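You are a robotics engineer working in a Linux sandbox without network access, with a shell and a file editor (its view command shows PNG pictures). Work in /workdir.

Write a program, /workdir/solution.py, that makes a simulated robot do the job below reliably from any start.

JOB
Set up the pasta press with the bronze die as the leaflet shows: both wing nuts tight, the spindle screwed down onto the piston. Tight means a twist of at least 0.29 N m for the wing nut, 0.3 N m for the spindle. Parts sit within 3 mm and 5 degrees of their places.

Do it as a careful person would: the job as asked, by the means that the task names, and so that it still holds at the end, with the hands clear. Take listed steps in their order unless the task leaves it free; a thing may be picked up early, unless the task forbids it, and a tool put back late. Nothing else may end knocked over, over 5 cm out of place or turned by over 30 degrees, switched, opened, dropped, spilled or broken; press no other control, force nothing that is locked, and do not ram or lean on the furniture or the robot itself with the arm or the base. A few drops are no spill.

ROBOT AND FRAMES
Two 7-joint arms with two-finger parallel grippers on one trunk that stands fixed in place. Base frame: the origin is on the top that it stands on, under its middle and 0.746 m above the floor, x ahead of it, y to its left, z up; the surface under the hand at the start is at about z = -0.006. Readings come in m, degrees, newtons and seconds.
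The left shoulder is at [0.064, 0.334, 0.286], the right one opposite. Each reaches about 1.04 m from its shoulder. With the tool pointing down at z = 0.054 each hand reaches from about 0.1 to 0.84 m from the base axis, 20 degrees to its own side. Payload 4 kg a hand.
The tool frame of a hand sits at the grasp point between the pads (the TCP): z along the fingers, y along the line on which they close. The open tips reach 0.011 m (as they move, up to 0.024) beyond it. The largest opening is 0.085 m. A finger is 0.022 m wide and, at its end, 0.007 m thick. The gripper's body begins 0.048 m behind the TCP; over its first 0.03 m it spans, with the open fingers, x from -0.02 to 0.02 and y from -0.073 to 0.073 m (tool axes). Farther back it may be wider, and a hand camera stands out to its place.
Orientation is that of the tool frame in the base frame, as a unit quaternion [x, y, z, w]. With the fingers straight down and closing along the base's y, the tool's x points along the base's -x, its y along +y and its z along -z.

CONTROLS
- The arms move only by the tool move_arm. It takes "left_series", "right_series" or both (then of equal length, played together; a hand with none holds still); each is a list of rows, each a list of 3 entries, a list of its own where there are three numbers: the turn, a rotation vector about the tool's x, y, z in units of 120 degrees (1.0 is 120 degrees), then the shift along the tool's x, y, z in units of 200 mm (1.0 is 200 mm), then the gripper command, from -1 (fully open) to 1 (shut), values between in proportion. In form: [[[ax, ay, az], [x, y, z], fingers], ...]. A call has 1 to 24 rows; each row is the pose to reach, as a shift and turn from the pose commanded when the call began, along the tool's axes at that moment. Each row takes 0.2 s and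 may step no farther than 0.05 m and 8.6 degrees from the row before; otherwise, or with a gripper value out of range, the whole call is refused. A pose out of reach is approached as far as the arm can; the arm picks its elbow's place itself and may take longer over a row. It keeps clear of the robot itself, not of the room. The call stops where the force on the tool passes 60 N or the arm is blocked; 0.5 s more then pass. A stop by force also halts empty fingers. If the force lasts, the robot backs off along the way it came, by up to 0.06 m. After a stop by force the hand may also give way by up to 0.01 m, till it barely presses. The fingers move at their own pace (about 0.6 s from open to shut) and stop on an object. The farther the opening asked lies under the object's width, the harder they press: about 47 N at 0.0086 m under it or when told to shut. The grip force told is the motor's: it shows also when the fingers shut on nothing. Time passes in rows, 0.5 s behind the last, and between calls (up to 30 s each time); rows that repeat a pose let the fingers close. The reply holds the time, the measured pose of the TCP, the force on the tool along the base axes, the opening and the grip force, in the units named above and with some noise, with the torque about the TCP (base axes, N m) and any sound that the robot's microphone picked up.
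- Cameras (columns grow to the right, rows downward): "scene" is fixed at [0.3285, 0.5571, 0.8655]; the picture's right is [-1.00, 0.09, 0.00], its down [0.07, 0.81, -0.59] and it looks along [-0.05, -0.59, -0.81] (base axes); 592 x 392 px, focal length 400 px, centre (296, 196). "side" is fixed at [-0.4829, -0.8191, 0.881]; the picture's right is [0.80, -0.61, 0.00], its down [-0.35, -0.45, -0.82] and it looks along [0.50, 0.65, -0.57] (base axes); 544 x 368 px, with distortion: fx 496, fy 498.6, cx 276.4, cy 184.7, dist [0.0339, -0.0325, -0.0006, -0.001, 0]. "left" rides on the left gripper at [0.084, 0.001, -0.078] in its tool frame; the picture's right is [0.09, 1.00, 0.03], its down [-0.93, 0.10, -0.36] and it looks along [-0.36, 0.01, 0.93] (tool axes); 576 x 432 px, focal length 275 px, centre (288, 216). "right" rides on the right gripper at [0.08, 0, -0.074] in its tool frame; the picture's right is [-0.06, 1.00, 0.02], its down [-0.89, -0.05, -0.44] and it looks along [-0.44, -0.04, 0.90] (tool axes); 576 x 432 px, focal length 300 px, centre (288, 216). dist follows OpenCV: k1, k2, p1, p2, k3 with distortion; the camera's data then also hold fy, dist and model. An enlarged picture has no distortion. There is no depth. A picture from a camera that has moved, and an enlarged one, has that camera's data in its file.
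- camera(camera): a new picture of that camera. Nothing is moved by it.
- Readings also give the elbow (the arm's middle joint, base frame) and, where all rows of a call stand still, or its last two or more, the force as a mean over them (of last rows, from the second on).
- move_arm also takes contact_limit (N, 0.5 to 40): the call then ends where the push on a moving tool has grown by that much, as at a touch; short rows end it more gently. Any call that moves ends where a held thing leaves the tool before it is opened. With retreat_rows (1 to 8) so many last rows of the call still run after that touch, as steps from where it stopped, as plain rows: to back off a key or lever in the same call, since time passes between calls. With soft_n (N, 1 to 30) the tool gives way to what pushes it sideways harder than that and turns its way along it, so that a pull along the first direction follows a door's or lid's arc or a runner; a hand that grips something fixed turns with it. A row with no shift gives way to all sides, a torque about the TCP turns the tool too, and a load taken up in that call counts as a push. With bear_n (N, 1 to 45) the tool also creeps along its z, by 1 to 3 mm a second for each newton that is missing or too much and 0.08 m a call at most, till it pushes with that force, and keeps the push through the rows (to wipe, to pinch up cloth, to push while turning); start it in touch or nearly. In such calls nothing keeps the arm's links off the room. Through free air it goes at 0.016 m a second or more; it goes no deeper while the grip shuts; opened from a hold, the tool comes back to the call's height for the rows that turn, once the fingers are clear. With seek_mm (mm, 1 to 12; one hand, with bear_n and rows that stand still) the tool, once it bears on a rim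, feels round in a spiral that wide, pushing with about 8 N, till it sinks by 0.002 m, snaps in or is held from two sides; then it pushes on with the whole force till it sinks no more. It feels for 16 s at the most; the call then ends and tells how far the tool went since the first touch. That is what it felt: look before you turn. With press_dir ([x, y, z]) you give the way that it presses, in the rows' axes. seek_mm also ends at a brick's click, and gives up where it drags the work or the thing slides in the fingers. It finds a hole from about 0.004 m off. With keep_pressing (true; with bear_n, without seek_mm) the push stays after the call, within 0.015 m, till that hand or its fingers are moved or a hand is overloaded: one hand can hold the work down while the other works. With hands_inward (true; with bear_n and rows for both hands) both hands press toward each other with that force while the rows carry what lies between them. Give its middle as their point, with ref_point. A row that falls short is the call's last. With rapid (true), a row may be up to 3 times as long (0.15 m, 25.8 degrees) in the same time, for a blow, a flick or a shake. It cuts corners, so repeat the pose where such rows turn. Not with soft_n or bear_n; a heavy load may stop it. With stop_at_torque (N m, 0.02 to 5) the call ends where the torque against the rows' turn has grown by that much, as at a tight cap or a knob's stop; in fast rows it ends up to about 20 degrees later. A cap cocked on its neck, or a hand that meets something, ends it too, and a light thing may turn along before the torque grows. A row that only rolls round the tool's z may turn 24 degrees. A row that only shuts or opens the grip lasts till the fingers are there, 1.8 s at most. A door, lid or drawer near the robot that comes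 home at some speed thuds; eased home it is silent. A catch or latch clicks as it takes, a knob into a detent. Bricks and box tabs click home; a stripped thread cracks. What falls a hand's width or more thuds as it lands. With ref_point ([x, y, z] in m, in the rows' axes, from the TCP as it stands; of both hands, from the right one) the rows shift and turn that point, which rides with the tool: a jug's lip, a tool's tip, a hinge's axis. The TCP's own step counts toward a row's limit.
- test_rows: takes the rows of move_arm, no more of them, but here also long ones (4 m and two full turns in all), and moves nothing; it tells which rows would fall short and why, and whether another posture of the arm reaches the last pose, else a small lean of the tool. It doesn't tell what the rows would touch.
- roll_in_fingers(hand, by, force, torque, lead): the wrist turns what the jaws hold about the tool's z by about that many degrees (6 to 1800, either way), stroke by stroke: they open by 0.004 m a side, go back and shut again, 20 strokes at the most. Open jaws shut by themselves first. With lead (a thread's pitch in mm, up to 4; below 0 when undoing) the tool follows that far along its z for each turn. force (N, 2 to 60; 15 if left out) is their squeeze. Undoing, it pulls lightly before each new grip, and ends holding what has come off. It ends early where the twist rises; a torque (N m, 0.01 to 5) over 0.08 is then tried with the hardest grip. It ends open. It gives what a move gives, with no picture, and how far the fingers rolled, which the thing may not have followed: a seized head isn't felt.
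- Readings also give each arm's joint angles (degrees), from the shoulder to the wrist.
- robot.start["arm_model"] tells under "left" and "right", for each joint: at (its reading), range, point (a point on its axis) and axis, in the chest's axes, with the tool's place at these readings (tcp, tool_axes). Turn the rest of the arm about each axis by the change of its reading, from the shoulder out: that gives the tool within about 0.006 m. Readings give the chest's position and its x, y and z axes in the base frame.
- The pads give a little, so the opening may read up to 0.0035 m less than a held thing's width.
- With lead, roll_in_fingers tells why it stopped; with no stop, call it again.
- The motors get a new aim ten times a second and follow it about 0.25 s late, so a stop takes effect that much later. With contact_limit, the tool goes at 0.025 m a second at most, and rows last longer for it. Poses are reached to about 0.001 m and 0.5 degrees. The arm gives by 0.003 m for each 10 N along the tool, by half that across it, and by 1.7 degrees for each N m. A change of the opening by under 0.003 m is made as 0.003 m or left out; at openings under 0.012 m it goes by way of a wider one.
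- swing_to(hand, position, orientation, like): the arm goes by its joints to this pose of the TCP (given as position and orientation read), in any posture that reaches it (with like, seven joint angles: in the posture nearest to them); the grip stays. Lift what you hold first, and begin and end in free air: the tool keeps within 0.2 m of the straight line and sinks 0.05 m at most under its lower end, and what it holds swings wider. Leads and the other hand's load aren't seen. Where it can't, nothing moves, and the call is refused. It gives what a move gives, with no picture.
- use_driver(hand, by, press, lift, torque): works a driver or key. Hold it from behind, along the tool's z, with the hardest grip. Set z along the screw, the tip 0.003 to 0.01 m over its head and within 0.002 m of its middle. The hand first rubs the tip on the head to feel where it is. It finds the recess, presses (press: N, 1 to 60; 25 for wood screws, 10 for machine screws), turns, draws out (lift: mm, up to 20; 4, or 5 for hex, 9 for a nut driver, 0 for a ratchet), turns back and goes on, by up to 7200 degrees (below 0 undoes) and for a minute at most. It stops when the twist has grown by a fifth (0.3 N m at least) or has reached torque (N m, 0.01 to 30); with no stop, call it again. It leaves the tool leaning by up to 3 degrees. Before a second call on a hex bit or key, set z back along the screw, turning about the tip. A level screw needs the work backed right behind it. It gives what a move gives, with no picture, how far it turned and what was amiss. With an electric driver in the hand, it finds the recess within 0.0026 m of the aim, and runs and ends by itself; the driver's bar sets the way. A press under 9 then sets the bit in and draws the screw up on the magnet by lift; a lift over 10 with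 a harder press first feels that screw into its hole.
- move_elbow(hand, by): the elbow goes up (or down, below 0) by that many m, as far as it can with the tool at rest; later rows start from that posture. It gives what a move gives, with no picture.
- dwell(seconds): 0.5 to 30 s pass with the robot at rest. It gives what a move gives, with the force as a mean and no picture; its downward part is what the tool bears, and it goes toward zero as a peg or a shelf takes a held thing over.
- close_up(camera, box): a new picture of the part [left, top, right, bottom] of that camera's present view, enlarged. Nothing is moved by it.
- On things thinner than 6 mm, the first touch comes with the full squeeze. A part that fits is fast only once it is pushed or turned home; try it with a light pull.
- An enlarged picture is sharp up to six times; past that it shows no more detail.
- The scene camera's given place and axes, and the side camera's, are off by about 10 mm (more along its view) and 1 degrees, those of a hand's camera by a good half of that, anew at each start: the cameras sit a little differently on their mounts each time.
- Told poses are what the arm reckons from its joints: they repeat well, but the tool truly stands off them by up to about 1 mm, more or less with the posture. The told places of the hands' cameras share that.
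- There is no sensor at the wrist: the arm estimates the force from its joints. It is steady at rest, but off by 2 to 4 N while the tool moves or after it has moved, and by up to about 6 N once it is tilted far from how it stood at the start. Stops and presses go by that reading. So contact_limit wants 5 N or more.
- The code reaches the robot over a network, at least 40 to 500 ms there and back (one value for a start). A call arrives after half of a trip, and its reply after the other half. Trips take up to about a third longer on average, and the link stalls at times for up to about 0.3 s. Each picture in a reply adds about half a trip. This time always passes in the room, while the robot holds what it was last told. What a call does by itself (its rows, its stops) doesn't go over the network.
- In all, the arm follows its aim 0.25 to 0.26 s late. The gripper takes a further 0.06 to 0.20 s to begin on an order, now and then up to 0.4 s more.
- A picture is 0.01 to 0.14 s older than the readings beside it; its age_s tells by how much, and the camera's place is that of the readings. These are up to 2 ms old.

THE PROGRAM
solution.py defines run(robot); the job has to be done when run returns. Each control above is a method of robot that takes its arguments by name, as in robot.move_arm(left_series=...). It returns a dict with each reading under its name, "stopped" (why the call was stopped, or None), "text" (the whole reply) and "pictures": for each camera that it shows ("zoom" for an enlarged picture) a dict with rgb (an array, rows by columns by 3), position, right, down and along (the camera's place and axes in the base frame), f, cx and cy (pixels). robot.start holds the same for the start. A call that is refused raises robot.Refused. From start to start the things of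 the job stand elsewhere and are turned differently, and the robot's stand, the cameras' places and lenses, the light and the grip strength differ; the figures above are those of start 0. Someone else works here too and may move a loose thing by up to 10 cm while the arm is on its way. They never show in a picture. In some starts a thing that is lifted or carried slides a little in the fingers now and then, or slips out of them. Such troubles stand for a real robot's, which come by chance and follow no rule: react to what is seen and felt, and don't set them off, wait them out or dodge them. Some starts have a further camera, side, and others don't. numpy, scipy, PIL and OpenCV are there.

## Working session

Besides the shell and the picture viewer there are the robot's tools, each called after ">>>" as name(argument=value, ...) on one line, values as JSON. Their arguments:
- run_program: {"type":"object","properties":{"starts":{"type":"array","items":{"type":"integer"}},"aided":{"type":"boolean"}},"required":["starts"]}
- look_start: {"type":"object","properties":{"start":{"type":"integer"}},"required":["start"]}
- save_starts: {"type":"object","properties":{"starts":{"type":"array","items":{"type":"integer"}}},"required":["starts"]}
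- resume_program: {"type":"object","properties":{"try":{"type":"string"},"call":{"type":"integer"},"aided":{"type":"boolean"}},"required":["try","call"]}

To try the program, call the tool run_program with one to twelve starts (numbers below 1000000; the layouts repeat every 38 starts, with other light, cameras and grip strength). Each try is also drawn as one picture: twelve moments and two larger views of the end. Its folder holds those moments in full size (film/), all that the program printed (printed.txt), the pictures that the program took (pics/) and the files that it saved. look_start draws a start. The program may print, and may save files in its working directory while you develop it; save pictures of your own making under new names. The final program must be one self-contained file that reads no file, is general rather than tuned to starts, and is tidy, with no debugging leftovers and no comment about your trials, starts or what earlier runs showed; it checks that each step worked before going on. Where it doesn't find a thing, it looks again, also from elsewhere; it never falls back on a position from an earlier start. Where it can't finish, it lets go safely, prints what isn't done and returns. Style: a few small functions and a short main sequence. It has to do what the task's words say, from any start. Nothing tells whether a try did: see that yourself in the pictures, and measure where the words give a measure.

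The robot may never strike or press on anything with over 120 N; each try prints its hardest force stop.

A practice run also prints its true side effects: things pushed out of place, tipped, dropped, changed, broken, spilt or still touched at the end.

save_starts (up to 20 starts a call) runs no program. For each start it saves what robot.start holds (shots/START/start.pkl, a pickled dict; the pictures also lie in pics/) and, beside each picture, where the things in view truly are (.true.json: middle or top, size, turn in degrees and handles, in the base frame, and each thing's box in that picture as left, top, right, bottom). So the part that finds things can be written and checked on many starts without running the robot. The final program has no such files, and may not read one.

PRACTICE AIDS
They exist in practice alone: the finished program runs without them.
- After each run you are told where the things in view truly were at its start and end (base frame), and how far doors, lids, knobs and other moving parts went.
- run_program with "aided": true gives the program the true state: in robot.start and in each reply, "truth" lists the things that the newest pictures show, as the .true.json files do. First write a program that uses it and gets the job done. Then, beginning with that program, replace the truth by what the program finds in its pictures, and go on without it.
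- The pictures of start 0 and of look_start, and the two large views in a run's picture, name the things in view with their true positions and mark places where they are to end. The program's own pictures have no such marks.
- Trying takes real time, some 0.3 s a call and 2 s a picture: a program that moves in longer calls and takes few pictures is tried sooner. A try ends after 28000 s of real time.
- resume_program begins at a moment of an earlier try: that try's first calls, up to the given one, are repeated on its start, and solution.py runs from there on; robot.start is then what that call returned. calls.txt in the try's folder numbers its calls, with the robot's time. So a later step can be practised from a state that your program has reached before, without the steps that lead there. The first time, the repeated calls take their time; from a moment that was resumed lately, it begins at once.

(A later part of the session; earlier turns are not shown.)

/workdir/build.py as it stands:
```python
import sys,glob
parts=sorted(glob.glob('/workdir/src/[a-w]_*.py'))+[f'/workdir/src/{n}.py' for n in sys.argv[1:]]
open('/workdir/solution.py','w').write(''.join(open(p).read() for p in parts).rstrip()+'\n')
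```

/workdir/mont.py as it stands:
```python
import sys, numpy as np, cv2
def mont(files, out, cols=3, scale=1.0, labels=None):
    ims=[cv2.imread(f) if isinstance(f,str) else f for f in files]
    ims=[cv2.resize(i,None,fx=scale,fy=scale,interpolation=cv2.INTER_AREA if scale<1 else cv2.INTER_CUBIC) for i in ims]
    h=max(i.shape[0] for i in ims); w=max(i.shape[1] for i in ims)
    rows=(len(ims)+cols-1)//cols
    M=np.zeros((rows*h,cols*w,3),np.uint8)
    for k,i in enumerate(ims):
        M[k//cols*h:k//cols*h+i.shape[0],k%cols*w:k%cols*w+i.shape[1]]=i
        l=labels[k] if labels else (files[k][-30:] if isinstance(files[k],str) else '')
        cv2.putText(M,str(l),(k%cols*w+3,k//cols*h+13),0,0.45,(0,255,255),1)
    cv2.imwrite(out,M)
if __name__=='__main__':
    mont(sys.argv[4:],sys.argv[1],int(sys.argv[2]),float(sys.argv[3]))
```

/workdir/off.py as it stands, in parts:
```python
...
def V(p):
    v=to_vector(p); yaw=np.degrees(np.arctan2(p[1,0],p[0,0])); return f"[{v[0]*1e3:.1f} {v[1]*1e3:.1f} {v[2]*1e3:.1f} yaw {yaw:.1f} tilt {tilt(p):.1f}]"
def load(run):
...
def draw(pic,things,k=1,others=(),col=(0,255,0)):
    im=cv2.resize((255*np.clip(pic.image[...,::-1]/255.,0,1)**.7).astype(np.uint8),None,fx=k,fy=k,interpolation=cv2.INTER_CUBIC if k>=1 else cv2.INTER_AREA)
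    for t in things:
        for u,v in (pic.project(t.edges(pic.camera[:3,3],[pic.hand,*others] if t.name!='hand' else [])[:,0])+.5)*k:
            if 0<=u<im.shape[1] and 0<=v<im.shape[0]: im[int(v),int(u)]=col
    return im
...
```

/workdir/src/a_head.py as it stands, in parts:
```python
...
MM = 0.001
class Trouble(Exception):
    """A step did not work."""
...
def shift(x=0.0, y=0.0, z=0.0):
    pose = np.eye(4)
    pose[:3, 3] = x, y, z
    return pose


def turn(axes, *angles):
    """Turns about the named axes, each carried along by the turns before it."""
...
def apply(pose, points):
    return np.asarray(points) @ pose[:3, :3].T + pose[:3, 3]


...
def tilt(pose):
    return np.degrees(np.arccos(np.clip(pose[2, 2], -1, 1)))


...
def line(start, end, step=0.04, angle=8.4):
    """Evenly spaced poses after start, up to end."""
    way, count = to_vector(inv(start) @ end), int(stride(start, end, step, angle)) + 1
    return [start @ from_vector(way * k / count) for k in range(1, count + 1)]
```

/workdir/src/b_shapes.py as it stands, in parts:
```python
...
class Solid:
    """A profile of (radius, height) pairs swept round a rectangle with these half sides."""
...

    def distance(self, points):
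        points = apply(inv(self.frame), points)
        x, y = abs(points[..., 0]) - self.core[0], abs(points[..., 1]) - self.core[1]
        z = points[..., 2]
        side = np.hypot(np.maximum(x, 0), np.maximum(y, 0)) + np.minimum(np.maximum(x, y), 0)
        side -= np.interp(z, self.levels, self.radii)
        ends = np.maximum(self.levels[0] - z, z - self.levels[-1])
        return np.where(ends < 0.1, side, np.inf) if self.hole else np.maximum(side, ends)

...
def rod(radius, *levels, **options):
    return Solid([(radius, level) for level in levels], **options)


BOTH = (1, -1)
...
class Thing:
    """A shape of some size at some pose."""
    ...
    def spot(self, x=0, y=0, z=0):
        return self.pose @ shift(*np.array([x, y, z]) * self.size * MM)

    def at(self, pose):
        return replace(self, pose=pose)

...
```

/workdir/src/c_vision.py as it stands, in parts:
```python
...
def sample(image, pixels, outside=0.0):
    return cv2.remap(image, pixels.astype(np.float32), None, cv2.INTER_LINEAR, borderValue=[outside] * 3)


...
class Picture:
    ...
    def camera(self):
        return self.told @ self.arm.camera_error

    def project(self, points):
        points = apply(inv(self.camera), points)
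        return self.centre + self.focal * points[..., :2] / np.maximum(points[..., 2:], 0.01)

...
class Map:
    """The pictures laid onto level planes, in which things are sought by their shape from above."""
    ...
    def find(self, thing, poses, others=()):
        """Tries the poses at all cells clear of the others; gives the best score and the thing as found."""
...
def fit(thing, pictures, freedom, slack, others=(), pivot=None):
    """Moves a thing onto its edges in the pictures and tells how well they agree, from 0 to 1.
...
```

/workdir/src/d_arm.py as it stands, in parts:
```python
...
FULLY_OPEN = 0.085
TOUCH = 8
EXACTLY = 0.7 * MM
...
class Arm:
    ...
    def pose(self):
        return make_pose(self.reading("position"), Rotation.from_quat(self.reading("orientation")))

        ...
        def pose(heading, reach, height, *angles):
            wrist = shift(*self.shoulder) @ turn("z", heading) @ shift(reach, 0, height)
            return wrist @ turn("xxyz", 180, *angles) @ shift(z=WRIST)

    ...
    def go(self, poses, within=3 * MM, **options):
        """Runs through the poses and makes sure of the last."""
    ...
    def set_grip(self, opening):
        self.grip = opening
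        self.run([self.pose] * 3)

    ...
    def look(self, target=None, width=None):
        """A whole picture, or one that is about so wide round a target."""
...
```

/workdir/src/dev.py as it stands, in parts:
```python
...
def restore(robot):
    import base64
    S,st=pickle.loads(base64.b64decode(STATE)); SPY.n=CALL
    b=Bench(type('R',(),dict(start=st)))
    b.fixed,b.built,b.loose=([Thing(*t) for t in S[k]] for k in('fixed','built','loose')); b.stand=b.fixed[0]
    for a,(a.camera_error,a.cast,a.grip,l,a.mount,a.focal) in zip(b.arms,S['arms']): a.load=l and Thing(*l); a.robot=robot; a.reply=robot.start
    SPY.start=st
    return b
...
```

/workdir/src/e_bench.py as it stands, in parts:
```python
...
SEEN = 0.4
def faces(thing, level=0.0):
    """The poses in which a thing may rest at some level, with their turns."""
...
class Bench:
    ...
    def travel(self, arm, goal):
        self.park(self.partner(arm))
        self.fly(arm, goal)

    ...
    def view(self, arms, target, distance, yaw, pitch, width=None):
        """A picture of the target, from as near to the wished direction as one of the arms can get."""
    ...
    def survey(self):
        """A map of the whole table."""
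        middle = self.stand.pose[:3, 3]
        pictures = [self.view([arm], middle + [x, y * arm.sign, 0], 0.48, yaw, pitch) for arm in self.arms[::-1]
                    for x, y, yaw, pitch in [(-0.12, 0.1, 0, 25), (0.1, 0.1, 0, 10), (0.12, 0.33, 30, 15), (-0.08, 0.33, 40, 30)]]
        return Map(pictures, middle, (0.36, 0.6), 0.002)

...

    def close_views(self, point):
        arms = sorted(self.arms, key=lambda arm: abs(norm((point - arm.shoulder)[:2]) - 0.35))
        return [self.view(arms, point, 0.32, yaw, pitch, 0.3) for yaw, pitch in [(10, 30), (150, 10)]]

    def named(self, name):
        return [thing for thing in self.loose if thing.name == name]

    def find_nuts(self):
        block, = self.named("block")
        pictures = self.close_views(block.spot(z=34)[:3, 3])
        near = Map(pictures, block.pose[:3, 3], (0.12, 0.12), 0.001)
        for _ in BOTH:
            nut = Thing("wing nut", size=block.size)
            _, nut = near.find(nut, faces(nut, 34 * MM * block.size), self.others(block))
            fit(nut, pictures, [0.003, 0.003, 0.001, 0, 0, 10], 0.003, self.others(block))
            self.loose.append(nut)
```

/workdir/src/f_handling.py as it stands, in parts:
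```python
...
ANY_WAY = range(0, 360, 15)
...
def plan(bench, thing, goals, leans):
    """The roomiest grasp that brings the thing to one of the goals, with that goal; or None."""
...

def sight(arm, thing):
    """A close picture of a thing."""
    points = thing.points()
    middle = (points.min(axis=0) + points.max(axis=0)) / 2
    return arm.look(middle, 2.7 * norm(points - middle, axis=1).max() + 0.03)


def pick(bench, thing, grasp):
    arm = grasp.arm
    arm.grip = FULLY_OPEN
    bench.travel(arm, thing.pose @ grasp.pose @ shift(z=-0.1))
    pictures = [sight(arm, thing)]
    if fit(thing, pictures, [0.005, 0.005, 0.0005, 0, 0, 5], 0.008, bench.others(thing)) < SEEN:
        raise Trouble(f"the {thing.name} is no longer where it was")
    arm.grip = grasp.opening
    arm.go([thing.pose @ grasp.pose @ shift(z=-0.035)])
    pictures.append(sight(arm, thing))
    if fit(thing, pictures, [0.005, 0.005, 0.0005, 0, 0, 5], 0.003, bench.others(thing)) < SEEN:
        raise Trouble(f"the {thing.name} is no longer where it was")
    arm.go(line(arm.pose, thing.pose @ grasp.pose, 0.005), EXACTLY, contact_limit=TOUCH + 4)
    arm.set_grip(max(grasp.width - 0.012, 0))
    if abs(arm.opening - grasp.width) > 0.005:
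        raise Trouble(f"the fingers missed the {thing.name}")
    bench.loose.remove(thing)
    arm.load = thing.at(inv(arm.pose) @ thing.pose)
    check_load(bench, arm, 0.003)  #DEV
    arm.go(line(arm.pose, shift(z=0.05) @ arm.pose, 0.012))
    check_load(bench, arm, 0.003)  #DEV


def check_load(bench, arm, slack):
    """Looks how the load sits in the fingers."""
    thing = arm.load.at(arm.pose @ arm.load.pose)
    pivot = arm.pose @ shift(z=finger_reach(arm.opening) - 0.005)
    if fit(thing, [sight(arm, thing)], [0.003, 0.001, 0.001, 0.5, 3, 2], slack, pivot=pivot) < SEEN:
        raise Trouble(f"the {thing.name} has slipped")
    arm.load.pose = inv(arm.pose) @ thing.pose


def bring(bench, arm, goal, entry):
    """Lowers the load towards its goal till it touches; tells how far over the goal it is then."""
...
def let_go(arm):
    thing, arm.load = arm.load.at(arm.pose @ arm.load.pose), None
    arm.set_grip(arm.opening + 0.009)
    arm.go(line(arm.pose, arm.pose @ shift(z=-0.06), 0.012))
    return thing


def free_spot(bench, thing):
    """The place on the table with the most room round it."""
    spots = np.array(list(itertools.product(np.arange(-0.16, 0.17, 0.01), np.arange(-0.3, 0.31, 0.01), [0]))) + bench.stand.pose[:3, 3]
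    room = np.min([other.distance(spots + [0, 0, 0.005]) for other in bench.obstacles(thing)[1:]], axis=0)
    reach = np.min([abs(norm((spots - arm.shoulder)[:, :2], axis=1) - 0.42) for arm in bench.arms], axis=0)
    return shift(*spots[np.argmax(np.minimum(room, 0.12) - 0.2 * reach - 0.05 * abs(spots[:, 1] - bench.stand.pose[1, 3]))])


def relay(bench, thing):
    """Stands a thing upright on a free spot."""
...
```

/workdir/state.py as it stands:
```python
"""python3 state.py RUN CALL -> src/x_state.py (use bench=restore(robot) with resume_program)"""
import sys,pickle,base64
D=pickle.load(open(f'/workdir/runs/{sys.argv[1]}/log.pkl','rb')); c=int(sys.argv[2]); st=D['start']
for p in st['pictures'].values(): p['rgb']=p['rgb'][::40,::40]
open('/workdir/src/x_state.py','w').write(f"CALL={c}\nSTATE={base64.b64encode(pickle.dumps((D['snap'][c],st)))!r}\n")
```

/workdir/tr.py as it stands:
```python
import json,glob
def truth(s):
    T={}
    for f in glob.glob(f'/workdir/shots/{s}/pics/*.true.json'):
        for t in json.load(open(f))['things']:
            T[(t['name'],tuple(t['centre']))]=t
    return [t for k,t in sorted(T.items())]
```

```bash
cd /workdir && cut -c1-260 $(ls -d runs/* | tail -1)/printed.txt | grep -v 'find \|stand p'
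```

```text
   fit#6 wing nut p[24, 25] q=0.66 [247.9 -236.3 26.4 yaw 2.3 tilt 0.0] moved [0.9 0.5 0.3] s=0.956
   fit#7 wing nut p[24, 25] q=0.57 [242.2 -284.2 26.3 yaw 11.9 tilt 0.0] moved [0.2 0.5 0.2] s=0.956
> plan c90 t170 r154  bronze die[87.0 75.2 -6.5 yaw 0.0 tilt 0.0]  
< plan grasp right w48 [0.0 0.0 27.3 yaw 15.0 tilt 180.0] [253.0 61.2 42.3 yaw 24.2 tilt 0.0]
> pick c91 t170 r157  bronze die[87.0 75.2 -6.5 yaw 0.0 tilt 0.0] grasp right w48 [0.0 0.0 27.3 yaw 15.0 tilt 180.0]
   fit#8 bronze die p[26] q=0.93 [88.7 75.2 -6.4 yaw 0.9 tilt 0.0] moved [ 1.6 -0.   0.1] s=0.956
   fit#9 bronze die p[26, 27] q=0.89 [88.8 75.2 -5.8 yaw -2.2 tilt 0.0] moved [ 0.1 -0.   0.6] s=0.956
   c96 t183 r {'contact_limit': 12} [89.4 76.1 21.0 yaw 13.1 tilt 179.8] F[-0.2, -0.9, 2.5] T[0.07, 0.09, -0.15] w59.9 g0.1  
   c97 t184 r {'contact_limit': 12} [88.3 75.1 21.4 yaw 12.6 tilt 179.7] F[-0.1, 0.7, 0.6] T[-0.1, 0.05, -0.16] w59.9 g0.0  
   fit#10 bronze die p[28] q=0.87 [88.7 75.0 -5.6 yaw -2.2 tilt 0.3] moved [-0.1 -0.2  0.3] s=0.956
   fit#11 bronze die p[29] q=0.84 [88.4 75.1 44.6 yaw -2.2 tilt 0.5] moved [-0.4 -0.4 -0.3] s=0.956
> bring c101 t188 r171   [253.0 61.2 42.3 yaw 24.2 tilt 0.0] 0.0048
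   fit#12 bronze die p[30] q=0.88 [253.0 60.6 71.7 yaw 24.3 tilt 0.3] moved [-0.3  0.4  0.3] s=0.956
   fit#13 bronze die p[31] q=0.90 [252.7 62.0 52.4 yaw 24.3 tilt 0.2] moved [0.4 0.3 0. ] s=0.956
   c108 t199 r {'contact_limit': 8} [252.9 61.0 70.8 yaw 39.3 tilt 179.4] F[-0.7, -0.2, -1.4] T[0.01, -0.08, -0.25] w47.5 g47.2 stopped in row 10 (right hand): the force on the tool changed by as much as was asked; the 
< bring 0.0012
> let_go c108 t199 r183 
< let_go bronze die[253.2 61.3 43.5 yaw 24.4 tilt 0.1]
   fit#14 bronze die p[33] q=0.95 [253.0 61.6 43.3 yaw 24.4 tilt 0.2] moved [-0.2  0.3 -0.2] s=0.956
  IN STAND [ 0.4  0.1 52. ]
> plan c111 t203 r187  barrel[405.0 307.2 -6.5 yaw 0.0 tilt 0.0]  
< plan grasp left w54 [0.0 -0.0 74.1 yaw -0.0 tilt 180.0] [253.0 61.2 47.1 yaw -50.8 tilt 0.0]
> pick c114 t212 r194  barrel[405.0 307.2 -6.5 yaw 0.0 tilt 0.0] grasp left w54 [0.0 -0.0 74.1 yaw -0.0 tilt 180.0]
   fit#15 barrel p[34] q=0.64 [405.1 305.5 -6.7 yaw 11.8 tilt 0.0] moved [ 0.1 -1.7 -0.2] s=0.956
   fit#16 barrel p[34, 35] q=0.65 [405.1 305.3 -6.7 yaw 2.5 tilt 0.0] moved [ 0.  -0.1 -0. ] s=0.956
   c119 t222 l {'contact_limit': 12} [405.2 304.7 67.0 yaw 2.7 tilt 179.8] F[-1.7, -0.3, -0.4] T[-0.09, -0.36, 0.05] w65.1 g0.1  
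   fit#17 barrel p[36] q=0.79 [404.7 304.4 -7.1 yaw 2.3 tilt 0.1] moved [-0.4 -0.9 -0.5] s=0.956
   fit#18 barrel p[37] q=0.81 [404.8 304.6 42.9 yaw 2.0 tilt 0.1] moved [0.1 0.3 0.1] s=0.956
> bring c123 t227 r208   [253.0 61.2 47.1 yaw -50.8 tilt 0.0] 0.0086
   fit#19 barrel p[38] q=0.83 [251.4 61.9 80.5 yaw -51.4 tilt 0.4] moved [0.1 0.  0.3] s=0.956
   fit#20 barrel p[39] q=0.85 [253.5 61.7 60.5 yaw -50.9 tilt 0.3] moved [-0.4 -0.2  0.3] s=0.956
   c130 t240 l {'contact_limit': 8} [253.1 60.5 121.0 yaw -49.3 tilt 179.9] F[-0.2, 1.2, -1.8] T[-0.21, 0.04, 0.19] w52.4 g46.0 stopped in row 13 (left hand): the force on the tool changed by as much as was asked; the  
< bring -0.0000
> let_go c130 t240 r224 
< let_go barrel[252.6 60.7 47.1 yaw -50.3 tilt 0.1]
   fit#21 barrel p[41] q=0.88 [252.6 61.1 45.8 yaw -50.1 tilt 0.1] moved [-0.   0.5 -1.3] s=0.956
  IN STAND [-0.1  0.5 54.7]
> plan c133 t244 r227  piston[391.0 141.2 -6.5 yaw 0.0 tilt 0.0]  
< plan grasp left w13 [0.0 -0.0 44.4 yaw -30.0 tilt 180.0] [253.0 61.2 95.9 yaw -20.8 tilt 0.0]
> pick c134 t244 r231  piston[391.0 141.2 -6.5 yaw 0.0 tilt 0.0] grasp left w13 [0.0 -0.0 44.4 yaw -30.0 tilt 180.0]
   fit#22 piston p[42] q=0.82 [390.4 141.0 -6.7 yaw 5.1 tilt 0.0] moved [-0.6 -0.2 -0.2] s=0.956
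   fit#23 piston p[42, 43] q=0.73 [390.4 140.8 -6.5 yaw 14.6 tilt 0.0] moved [-0.  -0.2  0.2] s=0.956
   c139 t255 l {'contact_limit': 12} [390.5 140.8 38.2 yaw -15.5 tilt 179.7] F[-1.6, 0.9, -1.6] T[-0.36, -0.32, 0.08] w25.1 g0.0  
   fit#24 piston p[44] q=0.71 [389.6 140.7 -6.7 yaw 14.5 tilt 1.2] moved [-0.8 -0.1 -0.2] s=0.956
   fit#25 piston p[45] q=0.64 [389.2 141.2 42.7 yaw 14.5 tilt 1.3] moved [ 0.   0.2 -0.3] s=0.956
> bring c143 t260 r243   [253.0 61.2 95.9 yaw -20.8 tilt 0.0] 0.0239
   fit#26 piston p[46] q=0.72 [252.7 60.5 144.6 yaw -20.7 tilt 0.4] moved [ 0.1 -0.2  0.5] s=0.956
   fit#27 piston p[47] q=0.72 [252.9 61.8 125.1 yaw -20.7 tilt 0.4] moved [0.  0.2 0.2] s=0.956
   c150 t273 l {'contact_limit': 8} [253.4 61.3 141.4 yaw -50.7 tilt 179.1] F[-1.1, -2.0, 2.2] T[0.14, -0.2, 0.29] w13.2 g47.0 stopped in row 24 (left hand): the force on the tool changed by as much as was asked; the  
< bring 0.0010
> let_go c150 t273 r261 
< let_go piston[253.1 61.1 96.9 yaw -20.7 tilt 0.2]
   fit#28 piston p[49] q=0.83 [252.9 61.1 95.4 yaw -20.8 tilt 0.7] moved [-0.2  0.  -1.6] s=0.956
  IN STAND [ -0.1   0.1 106.5]
> plan c153 t277 r265  yoke[379.0 -104.8 -6.5 yaw 128.0 tilt 0.0]  
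< plan grasp right w42 [-0.0 0.0 25.3 yaw 180.0 tilt 180.0] [253.0 61.2 119.8 yaw -95.8 tilt 0.0]
> pick c156 t284 r270  yoke[379.0 -104.8 -6.5 yaw 128.0 tilt 0.0] grasp right w42 [-0.0 0.0 25.3 yaw 180.0 tilt 180.0]
   fit#29 yoke p[50] q=0.88 [379.4 -105.8 -5.9 yaw 128.1 tilt 0.0] moved [ 0.4 -1.   0.6] s=0.956
   fit#30 yoke p[50, 51] q=0.44 [379.5 -105.8 -5.7 yaw 128.1 tilt 0.0] moved [ 0.  -0.1  0.2] s=0.956
   c161 t296 r {'contact_limit': 12} [381.6 -104.0 23.9 yaw -52.1 tilt 179.1] F[0.2, -0.5, 9.2] T[0.23, -0.15, -0.2] w55.1 g2.1  
   c162 t297 r {'contact_limit': 12} [378.9 -106.9 17.7 yaw -51.6 tilt 179.7] F[1.1, -0.6, 5.6] T[0.24, 0.16, -0.1] w55.9 g0.9  
   c163 t298 r {'contact_limit': 12} [378.9 -106.8 18.5 yaw -51.6 tilt 179.5] F[-0.4, -1.5, 4.6] T[0.26, 0.05, -0.18] w55.9 g0.3  
   c164 t299 r {'contact_limit': 12} [379.1 -105.4 19.0 yaw -52.1 tilt 179.7] F[1.2, -1.1, 6.1] T[0.09, 0.25, -0.25] w55.6 g0.7  
CRASH Traceback (most recent call last):
  File "solution.py", line 968, in run
    try: _run(SPY)
         ~~~~^^^^^
  File "solution.py", line 891, in run
    pick(bench,thing,grasp)
    ~~~~^^^^^^^^^^^^^^^^^^^
  File "solution.py", line 958, in g
    print(f"> {name} c{SPY.n} t{SPY.t:.0f} r{time.time()-T0:.0f}",sh(a)); snap(); r=f(*a,**k); snap()
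                                                                                    ~^^^^^^^^
  File "solution.py", line 822, in pick
    raise Trouble(f"the fingers missed the {thing.name}")
<run_path>.Trouble: the fingers missed the yoke

END c165 t301 r288
                                                                                                                                                                                                                                                                    
```

```bash
cd /workdir && python3 off.py 015_start0 13 14 16 20 21 23 27 28 30
```

```text
(no output)
```

View /workdir/v/a.png

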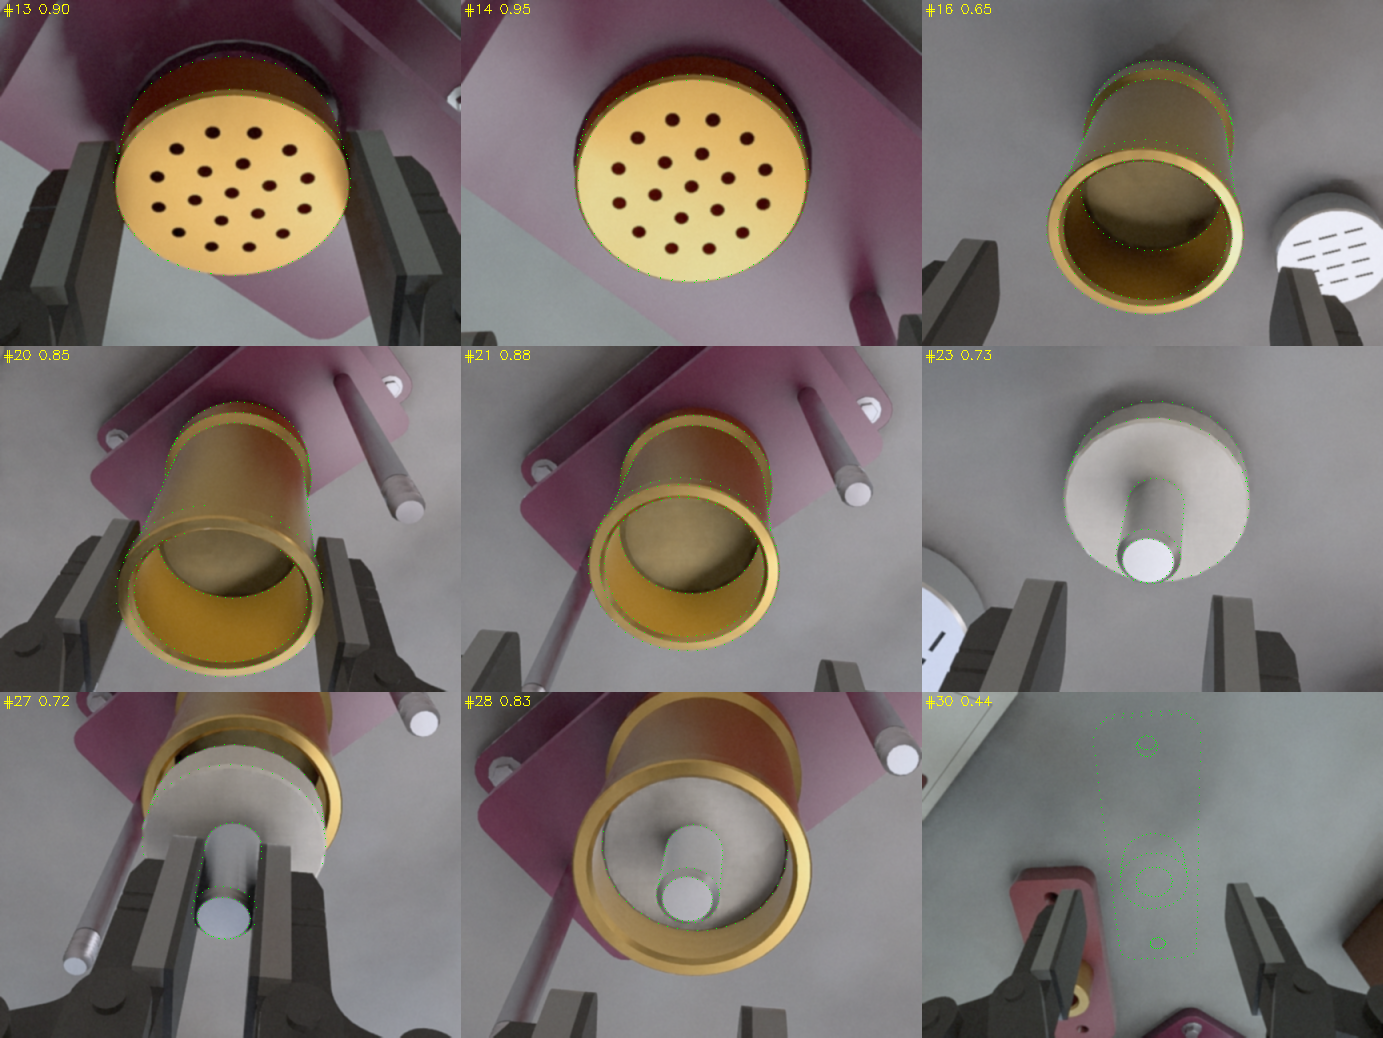

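```bash
cd /workdir && python3 - <<'EOF'
p='src/b_shapes.py'; s=open(p).read()
s=s.replace('''    def distance(self, points):
        points = apply(inv(self.frame), points)
        body''','''    def middle(self):
        points = self.points()
        return (points.min(axis=0) + points.max(axis=0)) / 2

    def distance(self, points):
        points = apply(inv(self.frame), points)
        body''')
open(p,'w').write(s)
p='src/e_bench.py'; s=open(p).read()
a=s.index('    def close_views')
s=s[:a]+'''    def named(self, name):
        return [thing for thing in self.loose if thing.name == name]

    def close_views(self, point, reach):
        """A map of the table round a point."""
        arms = sorted(self.arms, key=lambda arm: abs(norm((point - arm.shoulder)[:2]) - 0.35))
        middle = np.r_[point[:2], self.stand.pose[2, 3]]
        pictures = [self.view(arms, middle + [0, 0, 0.02], 0.35, yaw, pitch, 2.7 * reach) for yaw, pitch in [(10, 30), (150, 10)]]
        return Map(pictures, middle, (reach, reach), reach / 110)

    def find_in(self, near, thing):
        """Seeks a thing in a map from close by; if it is there, notes its pose."""
        block, = self.named("block")
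        finds = [near.find(thing, [face], self.others(thing)) for face in faces(thing)]
        if thing.name == "wing nut":
            others = [other for other in self.others(thing) if other is not block]
            finds += [near.find(thing, [face], others) for face in faces(thing, 34 * MM * block.size)]
        score, found = max(finds, key=lambda find: find[0])
        if score < 0.15 or fit(found, near.pictures, [0.003, 0.003, 0.001, 0, 0, 10], 0.003, self.others(thing)) < SEEN:
            return False
        thing.pose = found.pose
        return True

    def locate(self, thing):
        """Finds a thing near where it was last seen, or else anywhere on the table."""
        if self.find_in(self.close_views(thing.middle(), 0.17), thing):
            return
        table, ruled_out = self.survey(), []
        for _ in range(4):
            _, guess = table.find(thing, faces(thing), self.others(thing) + ruled_out)
            if self.find_in(self.close_views(guess.middle(), 0.12), thing):
                return
            ruled_out.append(Thing("ruled out", shift(*guess.middle()), solids=[rod(80, 0, 1)]))
        raise Trouble(f"the {thing.name} was not found")

    def find_nuts(self):
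        block, = self.named("block")
        near = self.close_views(block.middle(), 0.12)
        for _ in BOTH:
            nut = Thing("wing nut", block.pose, block.size)
            if not self.find_in(near, nut):
                self.locate(nut)
            self.loose.append(nut)


'''
open(p,'w').write(s)
p='src/f_handling.py'; s=open(p).read()
a=s.index('def sight('); b=s.index('def check_load')
s=s[:a]+'''def sight(arm, thing):
    """A close picture of a thing."""
    return arm.look(thing.middle(), 2.7 * norm(thing.points() - thing.middle(), axis=1).max() + 0.03)


def pick(bench, thing, grasp):
    """Comes up to a thing, looking again at each stage, and lifts it."""
    def confirm(slack):
        lean = 5 * (tilt(thing.pose) > 10)
        seen = thing.at(thing.pose)
        if fit(seen, [sight(arm, thing)], [0.005, 0.005, 0.0005, lean, lean, 5], slack, bench.others(thing), shift(*thing.middle())) < SEEN:
            raise Trouble(f"the {thing.name} is no longer where it was")
        thing.pose = seen.pose

    arm = grasp.arm
    arm.grip = FULLY_OPEN
    bench.travel(arm, thing.pose @ grasp.pose @ shift(z=-0.08))
    confirm(0.008)
    arm.grip = grasp.opening
    arm.go(line(arm.pose, thing.pose @ grasp.pose @ shift(z=-0.03), 0.015))
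    confirm(0.003)
    arm.go(line(arm.pose, thing.pose @ grasp.pose, 0.004), EXACTLY, contact_limit=TOUCH)
    arm.set_grip(max(grasp.width - 0.012, 0))
    if abs(arm.opening - grasp.width) > 0.005:
        raise Trouble(f"the fingers missed the {thing.name}")
    bench.loose.remove(thing)
    arm.load = thing.at(inv(arm.pose) @ thing.pose)
    arm.go(line(arm.pose, shift(z=0.04) @ arm.pose, 0.012))
    check_load(bench, arm, 0.005)


'''+s[b:]
s+='''def recover(bench):
    """Frees both hands: what they still hold is put down on the table."""
    for arm in bench.arms:
        if arm.load and arm.opening - arm.grip > 0.004:
            thing = arm.load.at(arm.pose @ arm.load.pose)
            goal = shift(*(free_spot(bench, thing)[:3, 3] - np.r_[thing.middle()[:2], thing.points()[:, 2].min()])) @ arm.pose
            bench.travel(arm, shift(z=0.03) @ goal)
            arm.run(line(arm.pose, shift(z=-0.005) @ goal, 2 * MM), contact_limit=TOUCH)
        if arm.load:
            bench.loose.append(let_go(arm))
        elif arm.grip < FULLY_OPEN:
            arm.set_grip(arm.opening + 0.009)
            arm.go(line(arm.pose, arm.pose @ shift(z=-0.06), 0.012))
        arm.grip = FULLY_OPEN


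def take(bench, name, goals):
    """Picks up a part in a grasp that suits one of the goals; gives the arm and that goal."""
    for _ in range(3):
        for thing in bench.named(name):
            if move := plan(bench, thing, goals, [0]):
                grasp, goal = move
                pick(bench, thing, grasp)
                return grasp.arm, goal
        relay(bench, thing)
    raise Trouble(f"the {name} cannot be gripped from above")


'''
s=s.replace('''    arm.go(line(arm.pose, arm.pose @ shift(z=-0.06), 0.012))
    return thing''','''    arm.go(line(arm.pose, arm.pose @ shift(z=-0.06), 0.012))
    arm.grip = FULLY_OPEN
    return thing''')
open(p,'w').write(s)
p='src/c_vision.py'; s=open(p).read()
open(p,'w').write(s)
EOF
cat > src/x_first.py <<'EOF'
def run(robot):
    bench=restore(robot)
    for name,x,z,entry,spins in [('yoke',0,132,22,(0,180)),('wing nut',56,153.5,0,ANY_WAY)]:
        goals=[bench.stand.spot(x=x,z=z)@turn('z',s) for s in spins]
        for k in range(3):
            try:
                arm,goal=take(bench,name,goals)
                bring(bench,arm,goal,entry*MM*bench.stand.size); break
            except Trouble as t:
                print('TROUBLE',t); recover(bench)
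                for th in bench.named(name): bench.locate(th)
        if name=='wing nut': break
        thing=let_go(arm)
        fit(thing,[sight(arm,thing)],[.003,.003,.003,2,2,2],.004,bench.others())
        print('  IN STAND',apply(inv(bench.stand.frame),thing.pose[:3,3]).round(1))
        bench.built.append(thing)
    sight(arm,arm.load.at(arm.pose@arm.load.pose))
EOF
python3 state.py 015_start0 153; python3 build.py x_state x_first dev
```

```text
(no output)
```

>>> resume_program(try="015_start0", call=153)

```text
start 0: the program ran to its end; ended at 429 s after 75 calls; force stops 0; side effects: press nut0 is still touched; picture: runs/016_start0/film.png
truly, at the start (base frame, m): bronze die middle [0.089, 0.075, 0.001], turned 174.0 degrees; loaded barrel middle [0.406, 0.305, 0.03], turned 147.0 degrees; piston middle [0.391, 0.14, 0.011], turned 81.0 degrees; yoke middle [0.38, -0.106, 0.008], turned -52.0 degrees; wing nut middle [0.248, -0.236, 0.037], turned -178.0 degrees; wing nut middle [0.243, -0.284, 0.037], turned 12.0 degrees; spindle middle [0.173, -0.332, 0.004], turned 64.0 degrees; flour bag middle [0.552, -0.428, 0.093]; leaflet middle [0.588, 0.045, 0.12], turned -100.0 degrees; flour bag middle [0.565, -0.576, 0.093]; parts block middle [0.245, -0.209, 0.014], turned -75.0 degrees; steel ribbon die middle [0.377, 0.222, 0.001], turned -55.0 degrees
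truly, at the end (base frame, m): bronze die middle [0.253, 0.061, 0.049], turned -160.0 degrees; loaded barrel middle [0.254, 0.06, 0.084], turned 94.0 degrees; piston middle [0.254, 0.06, 0.114], turned 46.0 degrees; yoke middle [0.253, 0.061, 0.134], turned -96.0 degrees; wing nut middle [0.095, 0.144, 0.093], turned -178.0 degrees; wing nut middle [0.243, -0.284, 0.037], turned 12.0 degrees; spindle middle [0.173, -0.332, 0.004], turned 64.0 degrees; steel ribbon die middle [0.377, 0.222, 0.001], turned -55.0 degrees; flour bag middle [0.552, -0.428, 0.093]; flour bag middle [0.565, -0.576, 0.093]; parts block middle [0.245, -0.209, 0.014], turned -75.0 degrees
```

```bash
cd /workdir && cut -c1-260 $(ls -d runs/* | tail -1)/printed.txt | grep -v 'stand p'
```

```text
> plan c153 t0 r204  yoke[379.0 -104.8 -6.5 yaw 128.0 tilt 0.0]  
< plan grasp right w42 [-0.0 0.0 25.3 yaw 180.0 tilt 180.0] [253.0 61.2 119.8 yaw -95.8 tilt 0.0]
> pick c156 t284 r209  yoke[379.0 -104.8 -6.5 yaw 128.0 tilt 0.0] grasp right w42 [-0.0 0.0 25.3 yaw 180.0 tilt 180.0]
   fit#0 yoke p[0] q=0.05 [383.9 -99.4 -6.5 yaw 127.9 tilt 0.0] moved [4.9 5.3 0. ] s=0.956
TROUBLE the yoke is no longer where it was
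> recover c158 t290 r215 
   find yoke 0.77 [374.4 -15.1 -6.5 yaw 128.0 tilt 0.0] 0.2s
   fit#1 yoke p[1, 2] q=0.86 [374.6 -16.3 -5.9 yaw 128.1 tilt 0.0] moved [ 0.3 -1.2  0.6] s=0.956
> plan c169 t314 r233  yoke[374.6 -16.3 -5.9 yaw 128.1 tilt 0.0]  
< plan grasp left w42 [-0.0 0.0 25.3 yaw 180.0 tilt 180.0] [253.0 61.2 119.8 yaw 84.2 tilt 0.0]
> pick c172 t320 r238  yoke[374.6 -16.3 -5.9 yaw 128.1 tilt 0.0] grasp left w42 [-0.0 0.0 25.3 yaw 180.0 tilt 180.0]
   fit#2 yoke p[3] q=0.87 [374.6 -15.9 -6.8 yaw 128.1 tilt 0.0] moved [-0.   0.4 -0.9] s=0.956
   fit#3 yoke p[4] q=0.83 [374.5 -16.1 -6.6 yaw 128.1 tilt 0.0] moved [-0.2 -0.2  0.2] s=0.956
   c177 t333 l {'contact_limit': 8} [373.3 -16.1 18.1 yaw -52.0 tilt 179.9] F[0.9, -0.9, -0.1] T[0.09, 0.18, 0.27] w54.0 g0.1  
   c178 t334 l {'contact_limit': 8} [374.5 -16.4 19.2 yaw -52.0 tilt 179.8] F[-0.2, -0.7, -0.8] T[-0.09, 0.0, 0.2] w54.0 g0.0  
   c180 t337 l {} [375.6 -16.9 59.4 yaw -52.0 tilt 179.7] F[-2.3, -0.6, -3.1] T[-0.03, -0.36, -0.14] w30.0 g0.1 stopped in row 5 (left hand): the held thing left the tool; the commanded pose is now the  
TROUBLE the left arm stopped: stopped in row 5 (left hand): the held thing left the tool; the commanded pose is now the measured one
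> recover c180 t337 r251 
> let_go c180 t337 r251 
< let_go yoke[375.6 -16.7 33.6 yaw 128.1 tilt 0.2]
   find yoke 0.75 [374.0 -16.7 -6.5 yaw 128.0 tilt 0.0] 0.3s
   fit#4 yoke p[5, 6] q=0.84 [374.3 -16.6 -5.6 yaw 127.0 tilt 0.0] moved [0.2 0.1 0.9] s=0.956
> plan c190 t359 r268  yoke[374.3 -16.6 -5.6 yaw 127.0 tilt 0.0]  
< plan grasp left w42 [-0.0 0.0 25.3 yaw 180.0 tilt 180.0] [253.0 61.2 119.8 yaw 84.2 tilt 0.0]
> pick c193 t366 r272  yoke[374.3 -16.6 -5.6 yaw 127.0 tilt 0.0] grasp left w42 [-0.0 0.0 25.3 yaw 180.0 tilt 180.0]
   fit#5 yoke p[7] q=0.86 [374.2 -16.2 -6.7 yaw 126.9 tilt 0.0] moved [-0.1  0.4 -1.1] s=0.956
   fit#6 yoke p[8] q=0.83 [374.2 -16.1 -6.8 yaw 127.0 tilt 0.0] moved [ 0.   0.  -0.1] s=0.956
   c198 t378 l {'contact_limit': 8} [374.4 -15.9 19.2 yaw -52.7 tilt 179.8] F[0.2, 0.2, 0.2] T[-0.22, 0.02, 0.13] w54.3 g0.1  
   c199 t380 l {'contact_limit': 8} [374.3 -17.1 18.3 yaw -53.2 tilt 179.7] F[0.0, -0.7, 0.2] T[-0.03, -0.06, -0.04] w54.3 g0.0  
   c200 t381 l {'contact_limit': 8} [374.6 -16.5 18.6 yaw -53.2 tilt 179.6] F[0.1, -0.6, -0.1] T[-0.06, 0.01, 0.02] w54.3 g0.0  
   fit#7 yoke p[9] q=0.83 [373.8 -15.9 33.4 yaw 127.1 tilt 0.2] moved [-0.8 -0.4  0.1] s=0.956
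> bring c203 t384 r287   [253.0 61.2 119.8 yaw 84.2 tilt 0.0] 0.0210
   fit#8 yoke p[10] q=0.80 [253.3 61.9 165.2 yaw 83.9 tilt 0.1] moved [-0.  -0.3 -0.1] s=0.956
   fit#9 yoke p[11] q=0.76 [252.8 61.9 143.1 yaw 84.6 tilt 2.0] moved [-0.1  0.6 -2.8] s=0.956
   c210 t398 l {'contact_limit': 8} [253.2 62.6 147.6 yaw -95.7 tilt 178.0] F[-0.4, 1.1, -1.5] T[-0.25, -0.08, 0.09] w42.1 g46.4 stopped in row 23 (left hand): the force on the tool changed by as much as was asked; the  
< bring -0.0003
> let_go c210 t398 r305 
< let_go yoke[252.7 61.5 119.4 yaw 84.3 tilt 0.2]
   fit#10 yoke p[13] q=0.80 [253.2 61.5 119.2 yaw 84.3 tilt 0.2] moved [ 0.5  0.1 -0.3] s=0.956
  IN STAND [  0.4  -0.2 131.4]
> plan c213 t402 r309  wing nut[247.9 -236.3 26.4 yaw 2.3 tilt 0.0]  
< plan grasp left w40 [-0.0 -0.0 33.2 yaw -90.0 tilt 180.0] [258.4 114.5 140.4 yaw 39.2 tilt 0.0]
> pick c214 t402 r310  wing nut[247.9 -236.3 26.4 yaw 2.3 tilt 0.0] grasp left w40 [-0.0 -0.0 33.2 yaw -90.0 tilt 180.0]
   fit#11 wing nut p[14] q=0.49 [248.3 -236.1 26.1 yaw 2.2 tilt 0.0] moved [ 0.4  0.2 -0.3] s=0.956
   fit#12 wing nut p[15] q=0.49 [248.4 -235.8 25.7 yaw 2.7 tilt 0.0] moved [ 0.1  0.3 -0.4] s=0.956
   c219 t414 l {'contact_limit': 8} [248.5 -236.1 58.1 yaw -87.7 tilt 179.8] F[-0.3, -0.4, 0.8] T[0.08, -0.35, 0.28] w52.4 g0.1  
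   c220 t415 l {'contact_limit': 8} [248.7 -235.9 59.9 yaw -87.2 tilt 179.5] F[-0.6, -0.9, -0.3] T[-0.17, -0.4, 0.03] w52.4 g0.1  
   c221 t416 l {'contact_limit': 8} [248.6 -236.1 58.2 yaw -87.2 tilt 179.7] F[-0.4, -0.2, -0.4] T[-0.23, -0.24, 0.1] w52.4 g0.1  
   fit#13 wing nut p[16] q=0.39 [247.3 -234.5 65.5 yaw 2.4 tilt 1.2] moved [-0.2  0.7 -0.4] s=0.956
TROUBLE the wing nut has slipped
> recover c224 t420 r323 
CRASH Traceback (most recent call last):
  File "solution.py", line 949, in run
    arm,goal=take(bench,name,goals)
             ~~~~^^^^^^^^^^^^^^^^^^
  File "solution.py", line 935, in take
    pick(bench, thing, grasp)
    ~~~~^^^^^^^^^^^^^^^^^^^^^
  File "solution.py", line 1019, in g
    print(f"> {name} c{SPY.n} t{SPY.t:.0f} r{time.time()-T0:.0f}",sh(a)); snap(); r=f(*a,**k); snap()
                                                                                    ~^^^^^^^^
  File "solution.py", line 859, in pick
    check_load(bench, arm, 0.005)
    ~~~~~~~~~~^^^^^^^^^^^^^^^^^^^
  File "solution.py", line 867, in check_load
    raise Trouble(f"the {thing.name} has slipped")
<run_path>.Trouble: the wing nut has slipped

During handling of the above exception, another exception occurred:

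Traceback (most recent call last):
  File "solution.py", line 1029, in run
    try: _run(SPY)
         ~~~~^^^^^
  File "solution.py", line 952, in run
    print('TROUBLE',t); recover(bench)
                        ~~~~~~~^^^^^^^
  File "solution.py", line 1019, in g
    print(f"> {name} c{SPY.n} t{SPY.t:.0f} r{time.time()-T0:.0f}",sh(a)); snap(); r=f(*a,**k); snap()
                                                                                    ~^^^^^^^^
  File "solution.py", line 919, in recover
    bench.travel(arm, shift(z=0.03) @ goal)
    ~~~~~~~~~~~~^^^^^^^^^^^^^^^^^^^^^^^^^^^
  File "solution.py", line 678, in travel
    self.fly(arm, goal)
    ~~~~~~~~^^^^^^^^^^^
  File "solution.py", line 674, in fly
    arm.go(arm.arc(arm.pose, *stops, goal))
    ~~~~~~^^^^^^^^^^^^^^^^^^^^^^^^^^^^^^^^^
  File "solution.py", line 569, in go
    raise Trouble(f"the {self.side} arm fell short")
<run_path>.Trouble: the left arm fell short

END c228 t429 r333
                                                                                                                                                                                                                                                                    
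```

```bash
cd /workdir && cat > t8.py <<'EOF'
from off import *
arms,P=load('016_start0'); ims=[]
for i in (11,12,13):
    f=load.fits[i]; im=draw(P[f['pics'][-1]],[Thing(*f['out'])],2); ims.append(im[180:700,230:930])
f=load.fits[9]; ims.append(draw(P[12],[Thing(*f['out'])],1.2))
mont(ims,'v/a.png',2)
EOF
python3 t8.py
```

```text
(no output)
```

View /workdir/v/a.png

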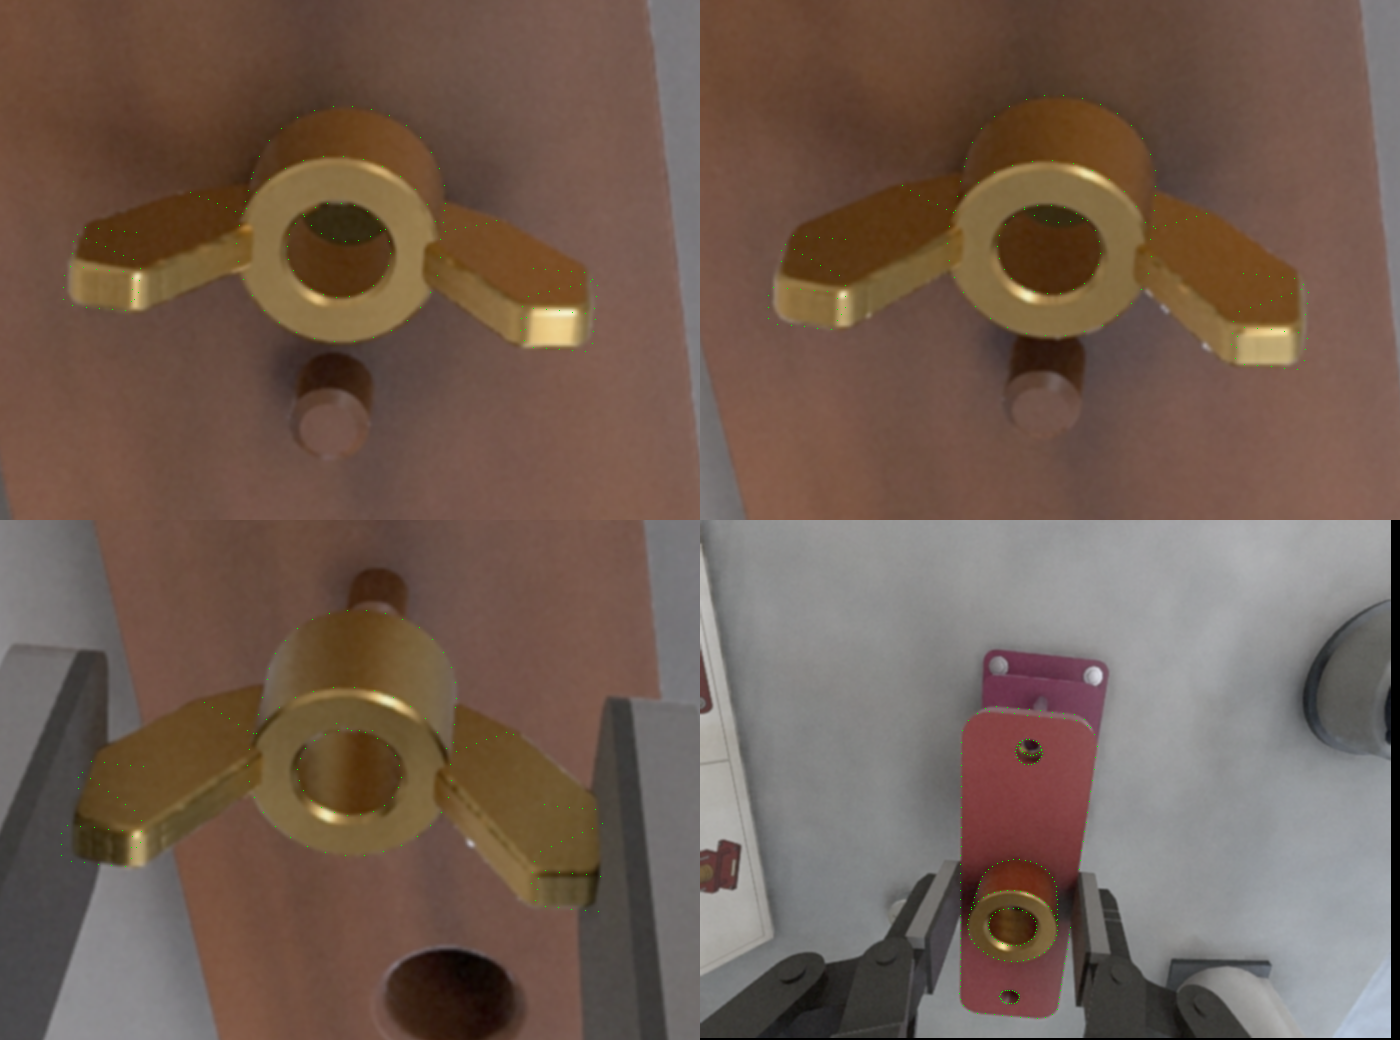

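```bash
cd /workdir && cat > t8.py <<'EOF'
from off import *
arms,P=load('016_start0'); ims=[]
for i in (11,13):
    f=load.fits[i]; p=P[f['pics'][-1]]; th=Thing(*f['out'],solids=[Solid([(8.5,0),(8.5,11.2),(7.8,12)]),Solid([(4.3,0),(4.3,11.3),(5,12)],hole=True)])
    print(fit(th,[p],[.002,.002,.002,2,2,0],.001),V(th.pose),V(f['out'][1]))
    sy=np.sign(apply(inv(th.frame),p.camera[:3,3])[1])
    u,v=np.meshgrid(np.arange(-25,25,.04),np.arange(26,0,-.04)); g=np.dstack([u,u*0+1.7*sy,v])
    im=(255*(sample(p.image,p.project(apply(th.frame,g)))[...,::-1].clip(0,255)/255)**.6).astype(np.uint8)
    for x in range(-24,25,2):
        for z in range(0,26,2): cv2.circle(im,(int((x+25)*25),int((26-z)*25)),2 if x%10==0 or z%10==0 else 1,(0,255,0),-1)
    ims.append(im)
mont(ims,'v/a.png',1,.9)
EOF
python3 t8.py
```

```text
0.7099418564094192 [248.3 -235.8 26.0 yaw 2.2 tilt 1.1] [248.3 -236.1 26.1 yaw 2.2 tilt 0.0]
0.6318298601910218 [247.4 -234.5 65.6 yaw 2.4 tilt 1.4] [247.3 -234.5 65.5 yaw 2.4 tilt 1.2]
```

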